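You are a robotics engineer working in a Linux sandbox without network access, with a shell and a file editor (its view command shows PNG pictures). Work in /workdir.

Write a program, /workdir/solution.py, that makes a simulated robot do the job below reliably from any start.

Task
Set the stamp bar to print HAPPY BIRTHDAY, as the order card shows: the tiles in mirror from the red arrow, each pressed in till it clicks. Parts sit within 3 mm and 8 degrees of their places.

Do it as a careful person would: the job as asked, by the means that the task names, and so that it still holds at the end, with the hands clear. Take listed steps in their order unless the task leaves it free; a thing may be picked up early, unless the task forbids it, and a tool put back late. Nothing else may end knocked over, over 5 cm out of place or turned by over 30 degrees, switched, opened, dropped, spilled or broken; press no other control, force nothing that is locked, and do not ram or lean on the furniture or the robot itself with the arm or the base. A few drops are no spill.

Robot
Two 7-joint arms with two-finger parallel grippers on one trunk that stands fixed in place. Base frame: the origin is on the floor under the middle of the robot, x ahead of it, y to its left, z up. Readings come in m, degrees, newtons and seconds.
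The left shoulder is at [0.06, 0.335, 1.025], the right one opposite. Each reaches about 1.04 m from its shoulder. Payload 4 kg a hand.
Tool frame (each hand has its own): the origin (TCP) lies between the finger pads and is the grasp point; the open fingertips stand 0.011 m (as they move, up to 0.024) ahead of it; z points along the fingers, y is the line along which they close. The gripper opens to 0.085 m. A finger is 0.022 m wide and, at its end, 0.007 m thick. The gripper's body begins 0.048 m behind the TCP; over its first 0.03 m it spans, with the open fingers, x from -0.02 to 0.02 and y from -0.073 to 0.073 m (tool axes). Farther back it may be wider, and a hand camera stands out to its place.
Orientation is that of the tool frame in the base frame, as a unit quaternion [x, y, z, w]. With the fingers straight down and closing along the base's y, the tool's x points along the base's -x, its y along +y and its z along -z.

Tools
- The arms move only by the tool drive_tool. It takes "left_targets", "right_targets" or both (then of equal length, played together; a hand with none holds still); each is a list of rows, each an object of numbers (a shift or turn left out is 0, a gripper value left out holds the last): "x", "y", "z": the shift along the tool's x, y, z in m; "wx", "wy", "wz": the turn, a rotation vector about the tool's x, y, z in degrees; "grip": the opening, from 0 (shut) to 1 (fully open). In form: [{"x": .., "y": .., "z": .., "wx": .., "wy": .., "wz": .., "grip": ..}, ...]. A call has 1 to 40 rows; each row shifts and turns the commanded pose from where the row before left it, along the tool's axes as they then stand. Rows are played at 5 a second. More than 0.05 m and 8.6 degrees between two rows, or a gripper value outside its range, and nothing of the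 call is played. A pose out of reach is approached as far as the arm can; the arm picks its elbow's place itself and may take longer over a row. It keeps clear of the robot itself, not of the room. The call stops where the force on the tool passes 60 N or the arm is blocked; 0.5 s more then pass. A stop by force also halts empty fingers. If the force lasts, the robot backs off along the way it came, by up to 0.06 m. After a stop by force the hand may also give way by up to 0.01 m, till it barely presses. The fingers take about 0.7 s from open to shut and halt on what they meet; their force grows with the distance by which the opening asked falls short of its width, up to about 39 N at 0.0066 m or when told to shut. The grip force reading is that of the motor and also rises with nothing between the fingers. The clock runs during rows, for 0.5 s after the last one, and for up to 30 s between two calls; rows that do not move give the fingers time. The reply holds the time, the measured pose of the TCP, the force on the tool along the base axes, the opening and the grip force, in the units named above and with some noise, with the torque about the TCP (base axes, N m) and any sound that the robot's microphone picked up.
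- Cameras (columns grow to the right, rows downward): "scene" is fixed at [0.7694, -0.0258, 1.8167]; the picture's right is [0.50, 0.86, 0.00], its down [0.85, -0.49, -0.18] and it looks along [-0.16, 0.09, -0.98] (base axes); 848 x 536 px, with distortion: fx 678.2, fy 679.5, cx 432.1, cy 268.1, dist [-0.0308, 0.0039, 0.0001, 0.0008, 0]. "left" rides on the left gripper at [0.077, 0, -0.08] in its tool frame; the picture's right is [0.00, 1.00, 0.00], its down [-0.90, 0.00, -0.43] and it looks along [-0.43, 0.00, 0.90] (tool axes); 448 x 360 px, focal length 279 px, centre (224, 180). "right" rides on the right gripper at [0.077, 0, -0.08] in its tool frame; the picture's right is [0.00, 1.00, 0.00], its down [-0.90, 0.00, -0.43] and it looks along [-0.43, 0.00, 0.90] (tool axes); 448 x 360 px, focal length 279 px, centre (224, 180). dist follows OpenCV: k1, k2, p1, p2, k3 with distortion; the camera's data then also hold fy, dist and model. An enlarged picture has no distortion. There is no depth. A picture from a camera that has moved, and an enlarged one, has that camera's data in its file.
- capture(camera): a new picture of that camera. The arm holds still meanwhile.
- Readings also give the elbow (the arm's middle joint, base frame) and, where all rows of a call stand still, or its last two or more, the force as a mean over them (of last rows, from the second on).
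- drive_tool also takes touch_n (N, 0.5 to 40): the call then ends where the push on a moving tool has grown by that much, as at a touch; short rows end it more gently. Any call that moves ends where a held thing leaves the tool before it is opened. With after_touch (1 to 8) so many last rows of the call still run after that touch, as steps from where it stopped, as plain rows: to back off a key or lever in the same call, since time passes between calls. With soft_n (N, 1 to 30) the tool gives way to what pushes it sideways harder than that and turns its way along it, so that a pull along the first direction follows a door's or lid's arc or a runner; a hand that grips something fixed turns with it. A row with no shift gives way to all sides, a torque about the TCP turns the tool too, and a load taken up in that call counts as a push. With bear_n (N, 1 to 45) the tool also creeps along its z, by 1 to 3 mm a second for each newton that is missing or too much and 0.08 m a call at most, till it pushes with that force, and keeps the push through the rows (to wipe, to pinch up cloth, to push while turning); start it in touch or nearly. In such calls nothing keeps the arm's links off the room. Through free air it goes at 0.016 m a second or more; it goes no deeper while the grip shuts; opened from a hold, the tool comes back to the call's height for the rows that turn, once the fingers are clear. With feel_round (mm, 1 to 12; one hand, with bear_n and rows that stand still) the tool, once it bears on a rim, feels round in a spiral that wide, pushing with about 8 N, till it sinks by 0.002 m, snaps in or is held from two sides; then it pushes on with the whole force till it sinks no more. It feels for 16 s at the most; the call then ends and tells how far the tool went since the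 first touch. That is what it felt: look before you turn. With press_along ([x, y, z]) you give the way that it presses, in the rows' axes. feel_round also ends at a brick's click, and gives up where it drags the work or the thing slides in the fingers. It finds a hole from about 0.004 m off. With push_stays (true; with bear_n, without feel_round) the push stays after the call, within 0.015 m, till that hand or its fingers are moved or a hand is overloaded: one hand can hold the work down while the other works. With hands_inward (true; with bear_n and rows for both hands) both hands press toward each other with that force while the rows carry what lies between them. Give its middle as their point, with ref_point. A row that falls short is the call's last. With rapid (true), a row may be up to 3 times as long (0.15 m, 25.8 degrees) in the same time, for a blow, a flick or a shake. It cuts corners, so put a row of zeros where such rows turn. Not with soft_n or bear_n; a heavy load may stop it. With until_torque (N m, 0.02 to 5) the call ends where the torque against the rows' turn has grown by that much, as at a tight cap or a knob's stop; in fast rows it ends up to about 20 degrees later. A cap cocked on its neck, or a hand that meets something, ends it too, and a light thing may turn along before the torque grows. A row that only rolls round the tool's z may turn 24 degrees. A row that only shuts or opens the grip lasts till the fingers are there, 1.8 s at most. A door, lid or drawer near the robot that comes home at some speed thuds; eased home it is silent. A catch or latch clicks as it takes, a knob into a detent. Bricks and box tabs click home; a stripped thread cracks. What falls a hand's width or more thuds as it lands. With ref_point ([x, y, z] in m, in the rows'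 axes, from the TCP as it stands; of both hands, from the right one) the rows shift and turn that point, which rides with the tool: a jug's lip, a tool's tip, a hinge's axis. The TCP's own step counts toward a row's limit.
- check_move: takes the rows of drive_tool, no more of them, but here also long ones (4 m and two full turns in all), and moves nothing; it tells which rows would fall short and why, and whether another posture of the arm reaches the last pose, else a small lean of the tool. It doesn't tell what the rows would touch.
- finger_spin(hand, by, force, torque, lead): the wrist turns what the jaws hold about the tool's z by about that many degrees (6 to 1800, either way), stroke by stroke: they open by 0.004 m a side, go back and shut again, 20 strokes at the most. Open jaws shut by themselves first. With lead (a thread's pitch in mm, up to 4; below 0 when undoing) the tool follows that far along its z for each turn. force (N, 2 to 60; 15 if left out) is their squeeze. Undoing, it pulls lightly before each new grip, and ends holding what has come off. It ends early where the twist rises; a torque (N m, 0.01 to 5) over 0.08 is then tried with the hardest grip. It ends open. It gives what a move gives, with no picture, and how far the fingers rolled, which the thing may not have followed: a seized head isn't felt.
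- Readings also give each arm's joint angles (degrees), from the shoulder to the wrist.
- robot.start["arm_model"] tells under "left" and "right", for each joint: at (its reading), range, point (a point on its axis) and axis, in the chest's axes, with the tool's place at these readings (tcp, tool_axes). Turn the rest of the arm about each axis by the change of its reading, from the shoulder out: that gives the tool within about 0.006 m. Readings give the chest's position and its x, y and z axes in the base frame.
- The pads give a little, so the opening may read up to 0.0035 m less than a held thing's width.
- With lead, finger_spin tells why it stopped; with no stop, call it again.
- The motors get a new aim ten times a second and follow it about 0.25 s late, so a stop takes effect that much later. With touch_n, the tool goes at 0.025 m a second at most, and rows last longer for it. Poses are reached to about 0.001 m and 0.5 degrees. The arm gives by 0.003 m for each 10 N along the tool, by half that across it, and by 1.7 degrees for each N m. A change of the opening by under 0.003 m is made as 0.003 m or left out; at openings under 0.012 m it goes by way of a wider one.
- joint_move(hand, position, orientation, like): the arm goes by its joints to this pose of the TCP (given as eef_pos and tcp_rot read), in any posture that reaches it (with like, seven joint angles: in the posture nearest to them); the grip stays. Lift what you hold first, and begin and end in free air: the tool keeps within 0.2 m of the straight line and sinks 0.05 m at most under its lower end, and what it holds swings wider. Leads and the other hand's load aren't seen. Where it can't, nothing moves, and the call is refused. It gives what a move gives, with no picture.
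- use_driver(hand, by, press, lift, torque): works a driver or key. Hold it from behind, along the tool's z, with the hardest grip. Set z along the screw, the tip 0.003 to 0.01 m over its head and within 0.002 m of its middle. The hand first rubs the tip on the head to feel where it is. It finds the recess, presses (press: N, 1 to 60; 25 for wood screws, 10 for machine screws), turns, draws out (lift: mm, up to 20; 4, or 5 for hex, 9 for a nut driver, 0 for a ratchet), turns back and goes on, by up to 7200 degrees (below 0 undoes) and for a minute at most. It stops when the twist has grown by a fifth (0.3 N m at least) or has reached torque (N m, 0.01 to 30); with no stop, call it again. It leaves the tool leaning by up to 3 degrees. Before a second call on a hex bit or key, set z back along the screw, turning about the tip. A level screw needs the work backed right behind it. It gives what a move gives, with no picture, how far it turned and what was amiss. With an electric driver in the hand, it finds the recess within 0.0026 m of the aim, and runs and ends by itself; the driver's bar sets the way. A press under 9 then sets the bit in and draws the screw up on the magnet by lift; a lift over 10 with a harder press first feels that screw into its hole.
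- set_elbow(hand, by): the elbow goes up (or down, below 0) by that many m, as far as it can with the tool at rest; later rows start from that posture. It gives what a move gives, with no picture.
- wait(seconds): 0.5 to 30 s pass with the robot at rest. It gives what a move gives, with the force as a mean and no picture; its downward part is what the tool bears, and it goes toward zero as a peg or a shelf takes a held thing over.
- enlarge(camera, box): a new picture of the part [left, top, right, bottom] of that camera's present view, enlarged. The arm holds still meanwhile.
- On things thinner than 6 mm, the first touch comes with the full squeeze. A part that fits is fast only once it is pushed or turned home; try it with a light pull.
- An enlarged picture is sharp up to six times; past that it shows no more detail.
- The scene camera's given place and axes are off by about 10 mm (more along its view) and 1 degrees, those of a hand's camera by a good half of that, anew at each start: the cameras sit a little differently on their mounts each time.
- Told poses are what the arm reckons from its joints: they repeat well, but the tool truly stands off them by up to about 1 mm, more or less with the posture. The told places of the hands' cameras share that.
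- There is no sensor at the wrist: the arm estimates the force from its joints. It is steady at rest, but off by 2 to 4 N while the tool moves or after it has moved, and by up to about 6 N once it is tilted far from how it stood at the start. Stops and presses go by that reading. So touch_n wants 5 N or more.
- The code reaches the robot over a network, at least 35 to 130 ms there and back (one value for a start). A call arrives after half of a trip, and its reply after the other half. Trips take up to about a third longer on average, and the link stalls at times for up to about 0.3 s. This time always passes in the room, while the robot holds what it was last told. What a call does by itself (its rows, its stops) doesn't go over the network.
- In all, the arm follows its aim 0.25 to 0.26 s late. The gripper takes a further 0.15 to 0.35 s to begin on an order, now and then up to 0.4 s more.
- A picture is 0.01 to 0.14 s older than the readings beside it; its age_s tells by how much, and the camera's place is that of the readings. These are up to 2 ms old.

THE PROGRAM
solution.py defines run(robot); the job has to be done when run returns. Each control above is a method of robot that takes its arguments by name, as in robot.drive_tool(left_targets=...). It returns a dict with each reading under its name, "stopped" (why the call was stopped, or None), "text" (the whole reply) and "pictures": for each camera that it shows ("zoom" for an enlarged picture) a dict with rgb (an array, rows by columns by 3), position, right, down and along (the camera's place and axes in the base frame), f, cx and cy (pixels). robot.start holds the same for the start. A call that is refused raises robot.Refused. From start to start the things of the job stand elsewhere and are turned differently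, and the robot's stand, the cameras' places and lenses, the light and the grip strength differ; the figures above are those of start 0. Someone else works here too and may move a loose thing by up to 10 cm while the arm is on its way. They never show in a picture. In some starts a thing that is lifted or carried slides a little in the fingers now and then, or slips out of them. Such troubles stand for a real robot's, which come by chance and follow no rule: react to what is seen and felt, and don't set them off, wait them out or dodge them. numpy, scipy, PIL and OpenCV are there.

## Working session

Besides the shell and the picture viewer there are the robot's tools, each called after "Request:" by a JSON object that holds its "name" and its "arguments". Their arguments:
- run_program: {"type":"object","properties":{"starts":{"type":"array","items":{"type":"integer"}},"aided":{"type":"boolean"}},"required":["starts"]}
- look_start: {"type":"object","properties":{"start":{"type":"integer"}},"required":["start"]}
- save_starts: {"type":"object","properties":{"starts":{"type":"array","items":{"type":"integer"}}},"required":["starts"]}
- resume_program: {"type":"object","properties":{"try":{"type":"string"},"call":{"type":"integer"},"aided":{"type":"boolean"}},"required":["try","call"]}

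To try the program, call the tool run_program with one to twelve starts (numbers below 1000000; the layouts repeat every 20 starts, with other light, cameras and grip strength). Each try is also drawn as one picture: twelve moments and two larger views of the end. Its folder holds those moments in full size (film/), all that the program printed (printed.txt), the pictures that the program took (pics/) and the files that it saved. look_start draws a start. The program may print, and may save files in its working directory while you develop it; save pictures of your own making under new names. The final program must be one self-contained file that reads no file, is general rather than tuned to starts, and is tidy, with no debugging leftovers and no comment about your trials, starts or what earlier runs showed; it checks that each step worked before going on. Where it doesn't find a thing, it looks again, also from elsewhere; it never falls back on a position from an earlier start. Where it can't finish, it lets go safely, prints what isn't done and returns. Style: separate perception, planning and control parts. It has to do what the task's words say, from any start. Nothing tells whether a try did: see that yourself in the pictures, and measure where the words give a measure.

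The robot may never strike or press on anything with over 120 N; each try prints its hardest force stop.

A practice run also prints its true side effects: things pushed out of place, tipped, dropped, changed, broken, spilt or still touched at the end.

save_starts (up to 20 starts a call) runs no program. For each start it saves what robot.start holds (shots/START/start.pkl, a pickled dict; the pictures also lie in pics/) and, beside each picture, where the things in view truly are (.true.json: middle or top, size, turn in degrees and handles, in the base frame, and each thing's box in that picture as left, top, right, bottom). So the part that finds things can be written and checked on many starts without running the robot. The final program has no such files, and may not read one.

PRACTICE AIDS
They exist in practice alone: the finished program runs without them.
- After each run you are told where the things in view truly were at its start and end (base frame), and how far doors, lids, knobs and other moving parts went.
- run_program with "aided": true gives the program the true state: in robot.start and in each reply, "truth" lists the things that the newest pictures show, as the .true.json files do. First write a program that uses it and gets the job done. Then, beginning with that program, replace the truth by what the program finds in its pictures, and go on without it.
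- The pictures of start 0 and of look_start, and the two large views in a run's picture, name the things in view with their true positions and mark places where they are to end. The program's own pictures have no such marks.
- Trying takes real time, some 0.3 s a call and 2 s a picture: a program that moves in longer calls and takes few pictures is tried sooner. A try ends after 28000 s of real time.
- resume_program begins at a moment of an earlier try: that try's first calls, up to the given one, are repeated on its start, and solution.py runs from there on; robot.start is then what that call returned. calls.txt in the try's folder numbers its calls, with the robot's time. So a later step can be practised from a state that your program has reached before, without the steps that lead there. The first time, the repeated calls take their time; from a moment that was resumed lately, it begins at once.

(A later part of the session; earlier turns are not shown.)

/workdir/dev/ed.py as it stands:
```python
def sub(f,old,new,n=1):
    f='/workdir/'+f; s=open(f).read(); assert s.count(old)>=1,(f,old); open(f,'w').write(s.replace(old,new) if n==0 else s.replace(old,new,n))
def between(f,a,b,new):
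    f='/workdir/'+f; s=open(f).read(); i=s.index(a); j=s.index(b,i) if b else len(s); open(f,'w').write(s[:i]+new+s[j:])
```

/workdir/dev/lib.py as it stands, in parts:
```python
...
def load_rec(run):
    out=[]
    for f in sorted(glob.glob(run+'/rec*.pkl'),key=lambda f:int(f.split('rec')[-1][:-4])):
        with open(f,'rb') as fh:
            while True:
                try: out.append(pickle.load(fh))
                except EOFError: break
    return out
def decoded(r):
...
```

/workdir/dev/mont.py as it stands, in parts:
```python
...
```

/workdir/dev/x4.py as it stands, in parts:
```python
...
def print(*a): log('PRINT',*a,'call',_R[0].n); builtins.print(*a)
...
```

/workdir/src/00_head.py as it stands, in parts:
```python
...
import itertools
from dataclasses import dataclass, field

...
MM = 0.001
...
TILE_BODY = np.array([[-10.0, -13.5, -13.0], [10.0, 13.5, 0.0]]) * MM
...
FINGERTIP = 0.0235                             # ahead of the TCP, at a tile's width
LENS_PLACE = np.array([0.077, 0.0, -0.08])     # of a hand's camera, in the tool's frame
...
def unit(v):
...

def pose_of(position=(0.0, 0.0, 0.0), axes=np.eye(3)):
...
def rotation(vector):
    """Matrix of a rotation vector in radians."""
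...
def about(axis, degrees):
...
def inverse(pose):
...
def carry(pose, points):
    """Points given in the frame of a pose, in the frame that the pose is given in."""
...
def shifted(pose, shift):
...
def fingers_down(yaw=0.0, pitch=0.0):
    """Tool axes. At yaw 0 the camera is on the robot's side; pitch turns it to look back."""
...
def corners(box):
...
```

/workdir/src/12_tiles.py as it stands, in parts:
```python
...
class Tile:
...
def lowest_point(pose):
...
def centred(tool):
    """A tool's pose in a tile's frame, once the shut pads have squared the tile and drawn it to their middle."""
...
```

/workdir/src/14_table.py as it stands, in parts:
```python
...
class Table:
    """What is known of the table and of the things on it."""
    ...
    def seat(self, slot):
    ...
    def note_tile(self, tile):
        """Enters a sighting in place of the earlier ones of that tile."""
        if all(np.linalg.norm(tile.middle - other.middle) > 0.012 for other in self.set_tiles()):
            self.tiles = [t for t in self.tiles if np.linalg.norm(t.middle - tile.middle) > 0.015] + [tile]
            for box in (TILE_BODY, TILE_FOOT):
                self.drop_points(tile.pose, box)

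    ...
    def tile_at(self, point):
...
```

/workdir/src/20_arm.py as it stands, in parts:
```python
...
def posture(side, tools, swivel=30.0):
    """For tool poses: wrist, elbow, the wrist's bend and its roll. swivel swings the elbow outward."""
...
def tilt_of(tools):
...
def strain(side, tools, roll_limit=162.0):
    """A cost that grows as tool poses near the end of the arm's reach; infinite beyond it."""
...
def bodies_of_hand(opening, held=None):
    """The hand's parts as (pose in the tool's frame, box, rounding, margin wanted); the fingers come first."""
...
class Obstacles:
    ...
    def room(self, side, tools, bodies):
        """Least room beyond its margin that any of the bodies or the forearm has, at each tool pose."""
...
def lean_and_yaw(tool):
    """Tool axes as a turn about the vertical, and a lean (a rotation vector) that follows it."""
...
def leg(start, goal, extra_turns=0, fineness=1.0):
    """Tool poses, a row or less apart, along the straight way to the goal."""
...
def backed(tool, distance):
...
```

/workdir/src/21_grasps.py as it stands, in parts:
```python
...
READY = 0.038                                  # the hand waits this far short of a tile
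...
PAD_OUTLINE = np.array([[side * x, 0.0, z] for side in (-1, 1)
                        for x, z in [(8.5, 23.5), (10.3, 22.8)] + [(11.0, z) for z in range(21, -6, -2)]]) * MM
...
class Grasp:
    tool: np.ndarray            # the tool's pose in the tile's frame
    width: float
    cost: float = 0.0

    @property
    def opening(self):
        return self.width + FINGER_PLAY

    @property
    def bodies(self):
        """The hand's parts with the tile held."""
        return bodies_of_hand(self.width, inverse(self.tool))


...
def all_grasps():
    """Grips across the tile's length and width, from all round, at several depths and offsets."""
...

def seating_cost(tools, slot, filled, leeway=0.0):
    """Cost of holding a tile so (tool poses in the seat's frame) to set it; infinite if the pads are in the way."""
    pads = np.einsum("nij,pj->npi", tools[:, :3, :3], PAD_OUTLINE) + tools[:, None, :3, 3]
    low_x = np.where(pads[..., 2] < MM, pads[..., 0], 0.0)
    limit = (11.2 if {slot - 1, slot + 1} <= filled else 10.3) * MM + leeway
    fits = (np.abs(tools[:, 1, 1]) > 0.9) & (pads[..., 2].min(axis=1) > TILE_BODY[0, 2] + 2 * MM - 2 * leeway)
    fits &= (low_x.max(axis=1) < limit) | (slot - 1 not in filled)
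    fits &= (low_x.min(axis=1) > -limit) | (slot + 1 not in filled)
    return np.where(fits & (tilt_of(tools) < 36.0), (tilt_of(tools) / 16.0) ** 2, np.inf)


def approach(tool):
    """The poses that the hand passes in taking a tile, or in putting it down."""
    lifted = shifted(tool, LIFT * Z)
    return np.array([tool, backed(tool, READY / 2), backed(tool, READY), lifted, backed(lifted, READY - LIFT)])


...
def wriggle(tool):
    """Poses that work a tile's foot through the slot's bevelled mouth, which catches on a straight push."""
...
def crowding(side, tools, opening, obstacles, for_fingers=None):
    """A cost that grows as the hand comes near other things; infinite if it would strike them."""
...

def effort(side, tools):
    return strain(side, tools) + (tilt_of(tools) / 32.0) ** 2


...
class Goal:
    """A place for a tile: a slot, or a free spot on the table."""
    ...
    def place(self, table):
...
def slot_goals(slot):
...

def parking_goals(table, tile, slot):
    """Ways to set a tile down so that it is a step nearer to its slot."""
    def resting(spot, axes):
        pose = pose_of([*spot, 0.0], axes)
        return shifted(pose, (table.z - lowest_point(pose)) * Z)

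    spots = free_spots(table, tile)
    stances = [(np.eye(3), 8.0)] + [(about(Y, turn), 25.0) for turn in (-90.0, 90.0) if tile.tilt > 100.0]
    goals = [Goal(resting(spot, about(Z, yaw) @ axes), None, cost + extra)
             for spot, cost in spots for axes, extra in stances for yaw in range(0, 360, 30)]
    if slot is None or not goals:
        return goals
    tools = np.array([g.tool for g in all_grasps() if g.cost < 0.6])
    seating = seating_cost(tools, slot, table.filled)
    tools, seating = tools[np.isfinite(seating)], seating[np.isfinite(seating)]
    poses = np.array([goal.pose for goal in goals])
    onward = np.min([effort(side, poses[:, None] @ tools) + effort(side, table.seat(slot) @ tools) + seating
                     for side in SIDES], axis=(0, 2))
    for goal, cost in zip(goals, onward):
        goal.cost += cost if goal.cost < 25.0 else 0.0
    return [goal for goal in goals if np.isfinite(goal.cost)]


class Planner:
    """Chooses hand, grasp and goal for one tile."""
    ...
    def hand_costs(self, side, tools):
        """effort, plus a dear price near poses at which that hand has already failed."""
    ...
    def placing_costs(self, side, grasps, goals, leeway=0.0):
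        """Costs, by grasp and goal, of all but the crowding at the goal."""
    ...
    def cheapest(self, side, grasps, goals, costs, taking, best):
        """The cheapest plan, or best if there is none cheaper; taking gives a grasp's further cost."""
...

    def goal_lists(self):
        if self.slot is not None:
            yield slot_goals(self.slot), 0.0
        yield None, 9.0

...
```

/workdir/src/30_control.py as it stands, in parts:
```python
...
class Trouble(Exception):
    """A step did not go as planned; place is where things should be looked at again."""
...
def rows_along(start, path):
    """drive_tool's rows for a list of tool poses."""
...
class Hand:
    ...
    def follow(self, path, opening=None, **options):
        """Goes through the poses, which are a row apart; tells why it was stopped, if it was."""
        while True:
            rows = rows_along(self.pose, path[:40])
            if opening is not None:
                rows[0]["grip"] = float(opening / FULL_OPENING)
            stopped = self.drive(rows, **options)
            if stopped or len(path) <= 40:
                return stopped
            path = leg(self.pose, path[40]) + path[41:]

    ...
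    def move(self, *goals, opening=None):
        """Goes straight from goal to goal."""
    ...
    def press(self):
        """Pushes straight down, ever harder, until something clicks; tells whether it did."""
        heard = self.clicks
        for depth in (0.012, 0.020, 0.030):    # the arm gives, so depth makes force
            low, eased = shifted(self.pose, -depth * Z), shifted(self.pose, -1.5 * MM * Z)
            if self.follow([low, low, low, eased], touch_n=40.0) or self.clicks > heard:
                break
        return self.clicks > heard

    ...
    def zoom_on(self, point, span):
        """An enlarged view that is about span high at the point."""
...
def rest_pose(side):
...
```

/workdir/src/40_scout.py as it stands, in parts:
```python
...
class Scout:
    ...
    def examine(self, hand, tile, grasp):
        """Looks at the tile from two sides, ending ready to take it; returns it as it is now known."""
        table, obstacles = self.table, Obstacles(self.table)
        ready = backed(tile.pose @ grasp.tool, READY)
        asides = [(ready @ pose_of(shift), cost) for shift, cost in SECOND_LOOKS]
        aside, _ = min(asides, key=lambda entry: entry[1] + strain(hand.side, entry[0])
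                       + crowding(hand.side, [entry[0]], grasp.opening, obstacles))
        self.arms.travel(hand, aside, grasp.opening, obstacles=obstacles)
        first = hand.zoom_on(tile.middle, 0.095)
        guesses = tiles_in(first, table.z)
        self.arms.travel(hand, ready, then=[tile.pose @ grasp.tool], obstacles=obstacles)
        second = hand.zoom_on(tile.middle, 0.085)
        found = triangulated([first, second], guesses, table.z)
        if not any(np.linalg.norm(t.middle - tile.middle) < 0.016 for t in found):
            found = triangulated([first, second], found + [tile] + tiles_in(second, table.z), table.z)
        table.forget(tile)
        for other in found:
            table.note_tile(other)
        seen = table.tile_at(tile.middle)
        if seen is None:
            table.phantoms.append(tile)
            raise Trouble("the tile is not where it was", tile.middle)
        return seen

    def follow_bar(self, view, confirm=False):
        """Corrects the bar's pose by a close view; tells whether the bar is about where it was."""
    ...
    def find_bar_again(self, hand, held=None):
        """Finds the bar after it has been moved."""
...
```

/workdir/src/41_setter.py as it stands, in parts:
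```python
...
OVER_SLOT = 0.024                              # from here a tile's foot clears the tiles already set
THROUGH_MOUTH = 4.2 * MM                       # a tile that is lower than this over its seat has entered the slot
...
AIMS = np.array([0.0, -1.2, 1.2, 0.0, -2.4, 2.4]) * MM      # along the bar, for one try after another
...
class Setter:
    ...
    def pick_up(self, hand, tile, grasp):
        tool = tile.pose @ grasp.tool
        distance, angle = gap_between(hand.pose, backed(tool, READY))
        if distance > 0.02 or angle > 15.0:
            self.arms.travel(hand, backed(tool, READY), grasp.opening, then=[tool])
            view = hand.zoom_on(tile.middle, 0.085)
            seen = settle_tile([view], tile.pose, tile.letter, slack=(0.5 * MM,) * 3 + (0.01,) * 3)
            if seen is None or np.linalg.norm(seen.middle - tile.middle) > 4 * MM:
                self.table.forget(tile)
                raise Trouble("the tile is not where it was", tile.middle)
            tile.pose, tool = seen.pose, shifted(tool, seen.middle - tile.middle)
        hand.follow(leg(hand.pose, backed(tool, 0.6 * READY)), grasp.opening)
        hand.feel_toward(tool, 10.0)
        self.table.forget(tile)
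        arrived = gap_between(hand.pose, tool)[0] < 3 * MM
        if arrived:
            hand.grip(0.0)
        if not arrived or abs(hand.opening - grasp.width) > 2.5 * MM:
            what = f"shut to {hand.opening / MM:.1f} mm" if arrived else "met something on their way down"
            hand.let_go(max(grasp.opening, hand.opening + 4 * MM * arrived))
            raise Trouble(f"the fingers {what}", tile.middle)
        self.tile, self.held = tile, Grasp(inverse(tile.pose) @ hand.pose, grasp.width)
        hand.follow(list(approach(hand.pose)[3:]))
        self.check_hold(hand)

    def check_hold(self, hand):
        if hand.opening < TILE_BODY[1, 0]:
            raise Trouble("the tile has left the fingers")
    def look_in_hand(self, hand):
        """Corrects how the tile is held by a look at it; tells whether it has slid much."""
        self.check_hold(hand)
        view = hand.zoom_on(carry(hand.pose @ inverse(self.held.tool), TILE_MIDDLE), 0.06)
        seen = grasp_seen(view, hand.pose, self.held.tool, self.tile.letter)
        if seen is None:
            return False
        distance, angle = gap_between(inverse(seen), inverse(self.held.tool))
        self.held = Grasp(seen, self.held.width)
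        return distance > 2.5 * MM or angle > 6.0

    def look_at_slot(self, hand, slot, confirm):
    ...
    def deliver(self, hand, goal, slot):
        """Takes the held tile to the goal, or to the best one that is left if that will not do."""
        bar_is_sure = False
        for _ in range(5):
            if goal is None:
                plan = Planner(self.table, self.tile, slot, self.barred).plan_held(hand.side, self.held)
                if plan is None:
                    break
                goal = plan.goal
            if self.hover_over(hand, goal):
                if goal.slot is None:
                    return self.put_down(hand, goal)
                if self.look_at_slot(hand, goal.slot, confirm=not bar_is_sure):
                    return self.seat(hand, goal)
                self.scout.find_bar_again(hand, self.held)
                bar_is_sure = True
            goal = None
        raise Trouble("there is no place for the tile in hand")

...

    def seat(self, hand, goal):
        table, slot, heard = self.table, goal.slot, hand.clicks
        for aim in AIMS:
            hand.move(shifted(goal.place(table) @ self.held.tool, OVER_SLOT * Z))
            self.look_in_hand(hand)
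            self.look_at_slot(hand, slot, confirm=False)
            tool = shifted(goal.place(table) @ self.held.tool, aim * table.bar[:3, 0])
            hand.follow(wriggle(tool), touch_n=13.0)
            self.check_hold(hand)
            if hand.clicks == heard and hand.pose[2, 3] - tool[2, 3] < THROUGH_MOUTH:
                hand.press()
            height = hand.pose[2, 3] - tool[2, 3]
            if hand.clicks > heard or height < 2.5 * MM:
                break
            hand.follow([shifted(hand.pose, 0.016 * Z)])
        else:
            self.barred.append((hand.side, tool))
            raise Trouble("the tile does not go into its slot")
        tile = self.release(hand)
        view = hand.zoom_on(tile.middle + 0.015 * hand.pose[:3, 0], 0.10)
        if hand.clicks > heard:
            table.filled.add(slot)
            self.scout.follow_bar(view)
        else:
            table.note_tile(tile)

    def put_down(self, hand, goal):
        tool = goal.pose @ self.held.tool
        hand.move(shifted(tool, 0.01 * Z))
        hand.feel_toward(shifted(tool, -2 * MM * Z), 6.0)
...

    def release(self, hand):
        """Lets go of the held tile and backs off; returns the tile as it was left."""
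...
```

```bash
cd /workdir; python - <<'E'
exec(open('/workdir/dev/ed.py').read())
G='src/21_grasps.py'
sub(G,'''    cost: float = 0.0

    @property
    def opening(self):''','''    cost: float = 0.0
    square: bool = True         # whether the pads lie flat on two of the tile's faces

    @property
    def opening(self):''')
between(G,'def seating_cost(','def approach(','''def rough_grasps(tile):
    """Grips from any side, however the tile is turned: good enough to bring it out of a tight place."""
    grasps = []
    for yaw, pitch in itertools.product(range(0, 360, 12), range(-60, 61, 6)):
        axes = tile.pose[:3, :3].T @ fingers_down(yaw, pitch)
        tool = pose_of(TILE_BODY.mean(axis=0) - (FINGERTIP - 2.0 * MM) * axes[:, 2], axes)
        skew = np.degrees(np.arccos(min(np.abs(axes[:, 1]).max(), 1.0)))
        grasps.append(Grasp(tool, np.ptp(corners(TILE_BODY) @ axes[:, 1]), skew / 15.0, square=False))
    return grasps


def seating_cost(tools, slot, filled, leeway=0.0):
    """Cost of holding a tile so (tool poses in the seat's frame) to set it; infinite if the pads are in the way.

    A pad that reaches past the tile's side comes down on the tile next to it.
    """
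    pads = np.einsum("nij,pj->npi", tools[:, :3, :3], PAD_OUTLINE) + tools[:, None, :3, 3]
    ways = [way for way in (1, -1) if slot - way in filled]
    low_x = np.where(pads[..., 2] < MM, pads[..., 0], 0.0)
    reach = np.max([0.0 * low_x] + [way * low_x for way in ways], axis=(0, 2))
    overhang = np.maximum(reach - (11.2 if len(ways) == 2 else 10.3) * MM, 0.0)
    depth = -pads[..., 2].min(axis=1)
    costs = (tilt_of(tools) / 16.0) ** 2 + 6.0 * overhang / MM + (len(ways) == 2) * np.maximum(depth / MM - 5.0, 0.0)
    fits = (np.abs(tools[:, 1, 1]) > 0.9) & (tilt_of(tools) < 36.0) & (overhang <= leeway)
    return np.where(fits & (depth < -TILE_BODY[0, 2] - 2 * MM + 2 * leeway), costs, np.inf)


''')
sub(G,'''def effort(side, tools):''','''def blindness(tool, point, obstacles):
    """A cost for a tool pose from which something may hide the point from the hand's camera."""
    eye = carry(tool, LENS_PLACE)
    sight = point + unit(eye - point) * np.linspace(0.05, np.linalg.norm(eye - point), 12)[:, None]
    return 5.0 * (obstacles.tree.query(sight)[0].min() < 0.014)


def effort(side, tools):''')
sub(G,'''def parking_goals(table, tile, slot):
    """Ways to set a tile down so that it is a step nearer to its slot."""
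    def resting(spot, axes):
        pose = pose_of([*spot, 0.0], axes)
        return shifted(pose, (table.z - lowest_point(pose)) * Z)

    spots = free_spots(table, tile)
    stances = [(np.eye(3), 8.0)] + [(about(Y, turn), 25.0) for turn in (-90.0, 90.0) if tile.tilt > 100.0]
    goals = [Goal(resting(spot, about(Z, yaw) @ axes), None, cost + extra)
             for spot, cost in spots for axes, extra in stances for yaw in range(0, 360, 30)]
    if slot is None or not goals:
''','''def resting_goals(table, tile, stances):
    """Ways to set a tile down on the table in one of the stances, which are (axes, cost)."""
    def resting(spot, axes):
        pose = pose_of([*spot, 0.0], axes)
        return shifted(pose, (table.z - lowest_point(pose)) * Z)

    return [Goal(resting(spot, about(Z, yaw) @ axes), None, cost + extra)
            for spot, cost in free_spots(table, tile) for axes, extra in stances for yaw in range(0, 360, 30)]


def parking_goals(table, tile, slot):
    """Ways to set a tile down so that it is a step nearer to its slot."""
    stances = [(np.eye(3), 8.0)] + [(about(Y, turn), 25.0) for turn in (-90.0, 90.0) if tile.tilt > 100.0]
    goals = resting_goals(table, tile, stances)
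    if slot is None or not goals:
''')
between(G,'    def goal_lists(self):','','''    def options(self, square=True):
        """Ever longer ways to the slot, each as (least cost, grasps, function that lists the goals)."""
        table, tile = self.table, self.tile
        if square and self.slot is not None:
            yield 0.0, all_grasps(), lambda: slot_goals(self.slot)
        if square:
            yield 9.0, all_grasps(), lambda: parking_goals(table, tile, self.slot)
        yield 22.0, rough_grasps(tile), lambda: resting_goals(table, tile, [(tile.pose[:3, :3], 22.0)])

    def plan(self, hands):
        """The best plan for the tile as it lies, or None. hands: (present tool pose, cost of using it) by side."""
        @functools.cache
        def taking(side, grasp):
            tools = approach(self.tile.pose @ grasp.tool)
            if not np.isfinite(strain(side, tools)).all():
                return np.inf
            return (crowding(side, tools, grasp.opening, self.obstacles)
                    + blindness(tools[2], self.tile.middle, self.obstacles))

        best = None
        for least, grasps, listing in self.options():
            if best and best.cost < least + 10.0 * (not grasps[0].square):
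                break
            goals, tools = listing(), self.tile.pose @ np.array([grasp.tool for grasp in grasps])
            for side, (present, extra) in hands.items():
                costs = self.hand_costs(side, tools) + [grasp.cost + extra for grasp in grasps]
                costs += np.abs(posture(side, tools)[3] - posture(side, present)[3]) / 300.0
                usable = np.nonzero(np.isfinite(costs))[0]
                if len(usable) and goals:
                    some = [grasps[i] for i in usable]
                    costs = costs[usable, None] + self.placing_costs(side, some, goals)
                    best = self.cheapest(side, some, goals, costs, taking, best)
        return best

    def plan_held(self, side, grasp):
        """The best goal for the tile as it is held, or None."""
        best = None
        for least, _, listing in self.options(grasp.square):
            if not (best and best.cost < least) and (goals := listing()):
                costs = self.placing_costs(side, [grasp], goals, 2.0 * MM)
                best = self.cheapest(side, [grasp], goals, costs, lambda *_: 0.0, best)
        return best


''')
C='src/30_control.py'
sub(C,'''        while True:
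            rows = rows_along(self.pose, path[:40])''','''        while True:
            path = leg(self.pose, path[0]) + path[1:]
            rows = rows_along(self.pose, path[:40])''')
sub(C,'''            path = leg(self.pose, path[40]) + path[41:]''','''            path = path[40:]''')
sub(C,'(0.012, 0.020, 0.030):','(0.020, 0.030, 0.044):')
S='src/41_setter.py'
sub(S,'''        if not arrived or abs(hand.opening - grasp.width) > 2.5 * MM:
''','''        least = grasp.width - 2.5 * MM if grasp.square else TILE_BODY[1, 0]
        if not arrived or not least < hand.opening < grasp.width + 2.5 * MM:
''')
sub(S,'''        self.tile, self.held = tile, Grasp(inverse(tile.pose) @ hand.pose, grasp.width)
''','''        tool = inverse(tile.pose) @ hand.pose
        self.tile, self.held = tile, replace(grasp, tool=centred(tool) if grasp.square else tool)
''')
sub(S,'''        self.check_hold(hand)
        view = hand.zoom_on(carry(''','''        self.check_hold(hand)
        if not self.held.square:
            return False
        view = hand.zoom_on(carry(''')
sub(S,'''        self.held = Grasp(seen, self.held.width)
        return distance > 2.5 * MM or angle > 6.0''','''        self.held = replace(self.held, tool=seen)
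        return distance > 1.5 * MM or angle > 5.0''')
sub(S,'''                if self.look_at_slot(hand, goal.slot, confirm=not bar_is_sure):
                    return self.seat(hand, goal)
                self.scout.find_bar_again(hand, self.held)
                bar_is_sure = True
''','''                if not self.look_at_slot(hand, goal.slot, confirm=not bar_is_sure):
                    self.scout.find_bar_again(hand, self.held)
                    bar_is_sure = True
                elif self.seat(hand, goal):
                    return
''')
sub(S,'for _ in range(5):\n            if goal is None','for _ in range(7):\n            if goal is None')
between(S,'    def seat(self, hand, goal):','    def put_down(','''    def seat(self, hand, goal):
        """Works the tile into its slot, presses it and lets go; False if it has slid in the fingers first."""
        table, slot, heard = self.table, goal.slot, hand.clicks
        for aim in AIMS:
            hand.move(shifted(goal.place(table) @ self.held.tool, OVER_SLOT * Z))
            if self.look_in_hand(hand):
                return False
            self.look_at_slot(hand, slot, confirm=False)
            tool = shifted(goal.place(table) @ self.held.tool, aim * table.bar[:3, 0])
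            hand.follow(wriggle(tool), touch_n=13.0)
            self.check_hold(hand)
            if hand.clicks == heard and hand.pose[2, 3] - tool[2, 3] < THROUGH_MOUTH:
                hand.press()
            if hand.clicks > heard or hand.pose[2, 3] - tool[2, 3] < 3.0 * MM:
                break
            hand.follow([shifted(hand.pose, 0.016 * Z)])
        else:
            self.barred.append((hand.side, tool))
            raise Trouble("the tile does not go into its slot")
        tile = self.release(hand)
        if hand.clicks > heard:
            table.filled.add(slot)
            self.scout.follow_bar(hand.zoom_on(tile.middle + 0.015 * hand.pose[:3, 0], 0.10))
        else:
            table.note_tile(tile)
        return True

''')
sub('src/00_head.py','from dataclasses import dataclass, field','from dataclasses import dataclass, field, replace')
T='src/14_table.py'
sub(T,'''        """Enters a sighting in place of the earlier ones of that tile."""
''','''        """Enters a sighting in place of the earlier ones of that tile, unless it only shows less of the same."""
        known = self.tile_at(tile.middle)
        if known and known.letter and not tile.letter and np.linalg.norm(known.middle - tile.middle) < 0.007:
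            return
''')
K='src/40_scout.py'
sub(K,'''                       + crowding(hand.side, [entry[0]], grasp.opening, obstacles))''','''                       + crowding(hand.side, [entry[0]], grasp.opening, obstacles)
                       + blindness(entry[0], tile.middle, obstacles))''')
E
cat > dev/t.py <<'E'
from lib import *
d=pickle.load(open('/workdir/runs/010_start3/state564.pkl','rb'))
T=Table(d['z'],d['bar'],d['filled'],[Tile(*t) for t in d['tiles']],d['cloud'])
t=T.tile_at(np.array([.805,.444,.771]))
P=Planner(T,t,11); c=time.time()
p=P.plan({1.0:(rest_pose(1),0),-1.0:(rest_pose(-1),0)}); print(time.time()-c,p)
if p:
    tool=t.pose@p.grasp.tool; print(tilt_of(tool),lean_and_yaw(tool),posture(1,tool)[2:],P.obstacles.room(1,approach(tool),bodies_of_hand(p.grasp.opening)[4:]),blindness(backed(tool,READY),t.middle,P.obstacles))
E
cd dev; python t.py
```

```text
3.6578938961029053 Plan(side=1.0, grasp=Grasp(tool=array([[ 0.5763,  0.701 , -0.4201,  0.009 ],
       [ 0.5858, -0.7128, -0.3858,  0.0083],
       [-0.5699, -0.0238, -0.8214,  0.0112],
       [ 0.    ,  0.    ,  0.    ,  1.    ]]), width=np.float64(0.03357365355973334), cost=np.float64(2.969279238246423), square=False), goal=Goal(pose=array([[ 0.701 , -0.7128, -0.0238,  0.632 ],
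       [ 0.7132,  0.7007,  0.0217,  0.132 ],
       [ 0.0012, -0.0322,  0.9995,  0.7829],
       [ 0.    ,  0.    ,  0.    ,  1.    ]]), slot=None, cost=np.float64(22.458106073418246)), cost=np.float64(34.54133485104873))
36.000000000000064 (array([-0.5441, -0.3142,  0.    ]), np.float64(-60.00000000000001)) (np.float64(68.11855202834354), np.float64(-94.23076903668037)) [0.0025 0.0184 0.03   0.009  0.0254] 0.0
```

```bash
cd /workdir; grep -H -B3 -A2 'fall short' runs/010_start*/log.txt | sed 's/runs.010_//; s/.log.txt//; s/(1 is at the shoulder)//; s/another posture.*//' | cut -c1-175 | head -30; grep -B4 -A3 'fingers met' runs/010_start0/log.txt | cut -c1-160
```

```text
start3-[416]  examined I:1.15[0.74  0.484 0.771]y-92t1 call 356
start3-[416]  plan I:1.15[0.74  0.484 0.771]y-92t1 side 1 cost 3.7 slot [ 1.3  0.  16.2] p-10 w27 tilt 11/10 cpu 0.2
start3-[421]  picked [ 1.3  0.2 15.5] p-10 w27 0.027
start3:[421]   # 361 left hand would fall short: row 3, 4 (row 3: joint 4 at its end ; short by 0.04 m and 0.0 degrees; 
start3:[421]   # 362 left hand would fall short: row 2, 3, 4, 5 (row 2: joint 4 at its end ; short by 0.01 m and 0.0 degrees; 
start3:[421]   # 363 left hand would fall short: row 3 (row 3: joint 4 at its end ; short by 0.033 m and 0.0 degrees; 
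start3:[421]   # 364 left hand would fall short: row 2 (row 2: joint 4 at its end ; short by 0.023 m and 0.0 degrees; 
start3-[428]   in hand 367 [ 2.4  0.1 17.2] p-10 w0
start3-[428]   bar 368 [-0.5  0.1  0. ]
[602] ADVANCE 13 Y call 528
[602]  plan Y:1.11[ 0.489 -0.24   0.775]y-45t1 side 1 cost 4.9 slot [ 2.5  0.  16.5] p0 w27 tilt 1/0 cpu 0.2
[608]  examined Y:1.13[ 0.488 -0.239  0.77 ]y-45t1 call 534
[608]  plan Y:1.13[ 0.488 -0.239  0.77 ]y-45t1 side 1 cost 3.4 slot [ 2.5  0.  16.5] p0 w27 tilt 1/0 cpu 0.1
[613] PRINT slot 14 (Y): the fingers met something on their way down call 538
[620]  looked over [ 0.488 -0.239  0.77 ] (180, 160, 200) call 546 ELMVY
[620] ADVANCE 13 Y call 546
[620]  plan Y:1.10[ 0.487 -0.239  0.771]y-45t1 side 1 cost 7.1 slot [-3.6  0.  15. ] p-10 w27 tilt 10/10 cpu 0.1
```

```bash
cd /workdir; python - <<'E'
import sys; sys.path.insert(0,'/workdir/dev')
from lib import *
rec=load_rec('/workdir/runs/010_start0')
for n in range(533,539):
    name,kw,r=rec[n]; print(n,name,kw.get('touch_n'),r.get('right_eef_pos'),r.get('left_eef_pos'),r.get('left_wrist_force'),r.get('left_grip_width'),r.get('stopped'),r.get('left_joint angles'))
cv2.imwrite('/workdir/dev/m.png',decoded(rec[534][2])['pictures']['zoom']['rgb'][...,::-1])
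# deviations at picks
for s in (0,1,3,6):
    rec=load_rec(f'/workdir/runs/010_start{s}'); out=[]
    for n,(name,kw,r) in enumerate(rec):
        if kw.get('touch_n')==10:
            h='left' if 'left_targets' in kw else 'right'; p=rec[n-1][2]
            P=pose_of(p[h+'_eef_pos'],Rotation.from_quat(p[h+'_tcp_rot']).as_matrix())
            for row in kw[h+'_targets']: P=P@pose_of([row['x'],row['y'],row['z']],rotation(np.radians([row['wx'],row['wy'],row['wz']])))
            out.append(carry(inverse(P),np.array(r[h+'_eef_pos']))*1000)
    print(s,np.abs(out).mean(axis=0).round(1),np.abs(out).max(axis=0).round(1),np.array(out)[:,2].round(1))
E
```

```text
533 drive_tool None [0.3286, -0.48, 1.0988] [0.4874, -0.2371, 0.8383] [-2.4, 0.4, 1.7] 0.0357 None [50.7, 72.2, -12.8, 19.9, 11.5, 89.0, -10.2]
534 enlarge None None None None None None None
535 drive_tool None [0.3286, -0.4799, 1.0988] [0.4861, -0.2369, 0.8219] [0.5, -1.0, 1.4] 0.036 None [50.2, 69.6, -12.7, 28.9, 11.9, 81.2, -11.5]
536 drive_tool 10.0 [0.3286, -0.4799, 1.0988] [0.4842, -0.2352, 0.7935] [0.6, 1.5, 0.2] 0.0357 None [50.3, 70.9, -12.3, 31.0, 12.1, 78.2, -12.0]
537 drive_tool None [0.3286, -0.4799, 1.0988] [0.4842, -0.2353, 0.794] [0.7, 1.6, 0.2] 0.0357 None [50.3, 70.9, -12.3, 31.0, 12.1, 78.2, -12.0]
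538 drive_tool None [0.3286, -0.4799, 1.0988] [0.4835, -0.2359, 0.8324] [1.0, -0.2, 2.1] 0.0357 None [50.7, 69.1, -12.3, 27.8, 11.8, 83.0, -11.6]
0 [0.4 0.3 0.6] [1.5 1.  2.7] [ 0.7 -0.3  0.2  0.4  0.3  0.5  0.9  1.   0.5 -0.3  0.3  0.9  0.4  0.7  0.9  0.2  0.4  0.5  2.7 -0.1]
1 [0.4 0.5 0.3] [0.9 1.3 1. ] [ 0.2 -0.1  0.  -0.3 -0.2 -0.3  0.7 -0.4 -0.1  0.1  0.1  0.4 -0.4 -0.2  0.3  1. ]
3 [0.4 0.5 0.5] [0.8 0.9 1.5] [ 0.3  0.2  0.7  1.5 -0.1 -0.3  0.6  0.1 -1.   1.3  0.6 -0.1  0.8  0.8  0.6 -0.2  0.  -0.1]
6 [0.5 0.5 0.5] [1.1 1.2 1.9] [-0.3  0.1  0.  -0.2  0.6  0.5 -0.5 -0.1  1.9  0.8  0.1  0.8 -0.6  0.2 -0.   0.  -1.3  0.1]
```

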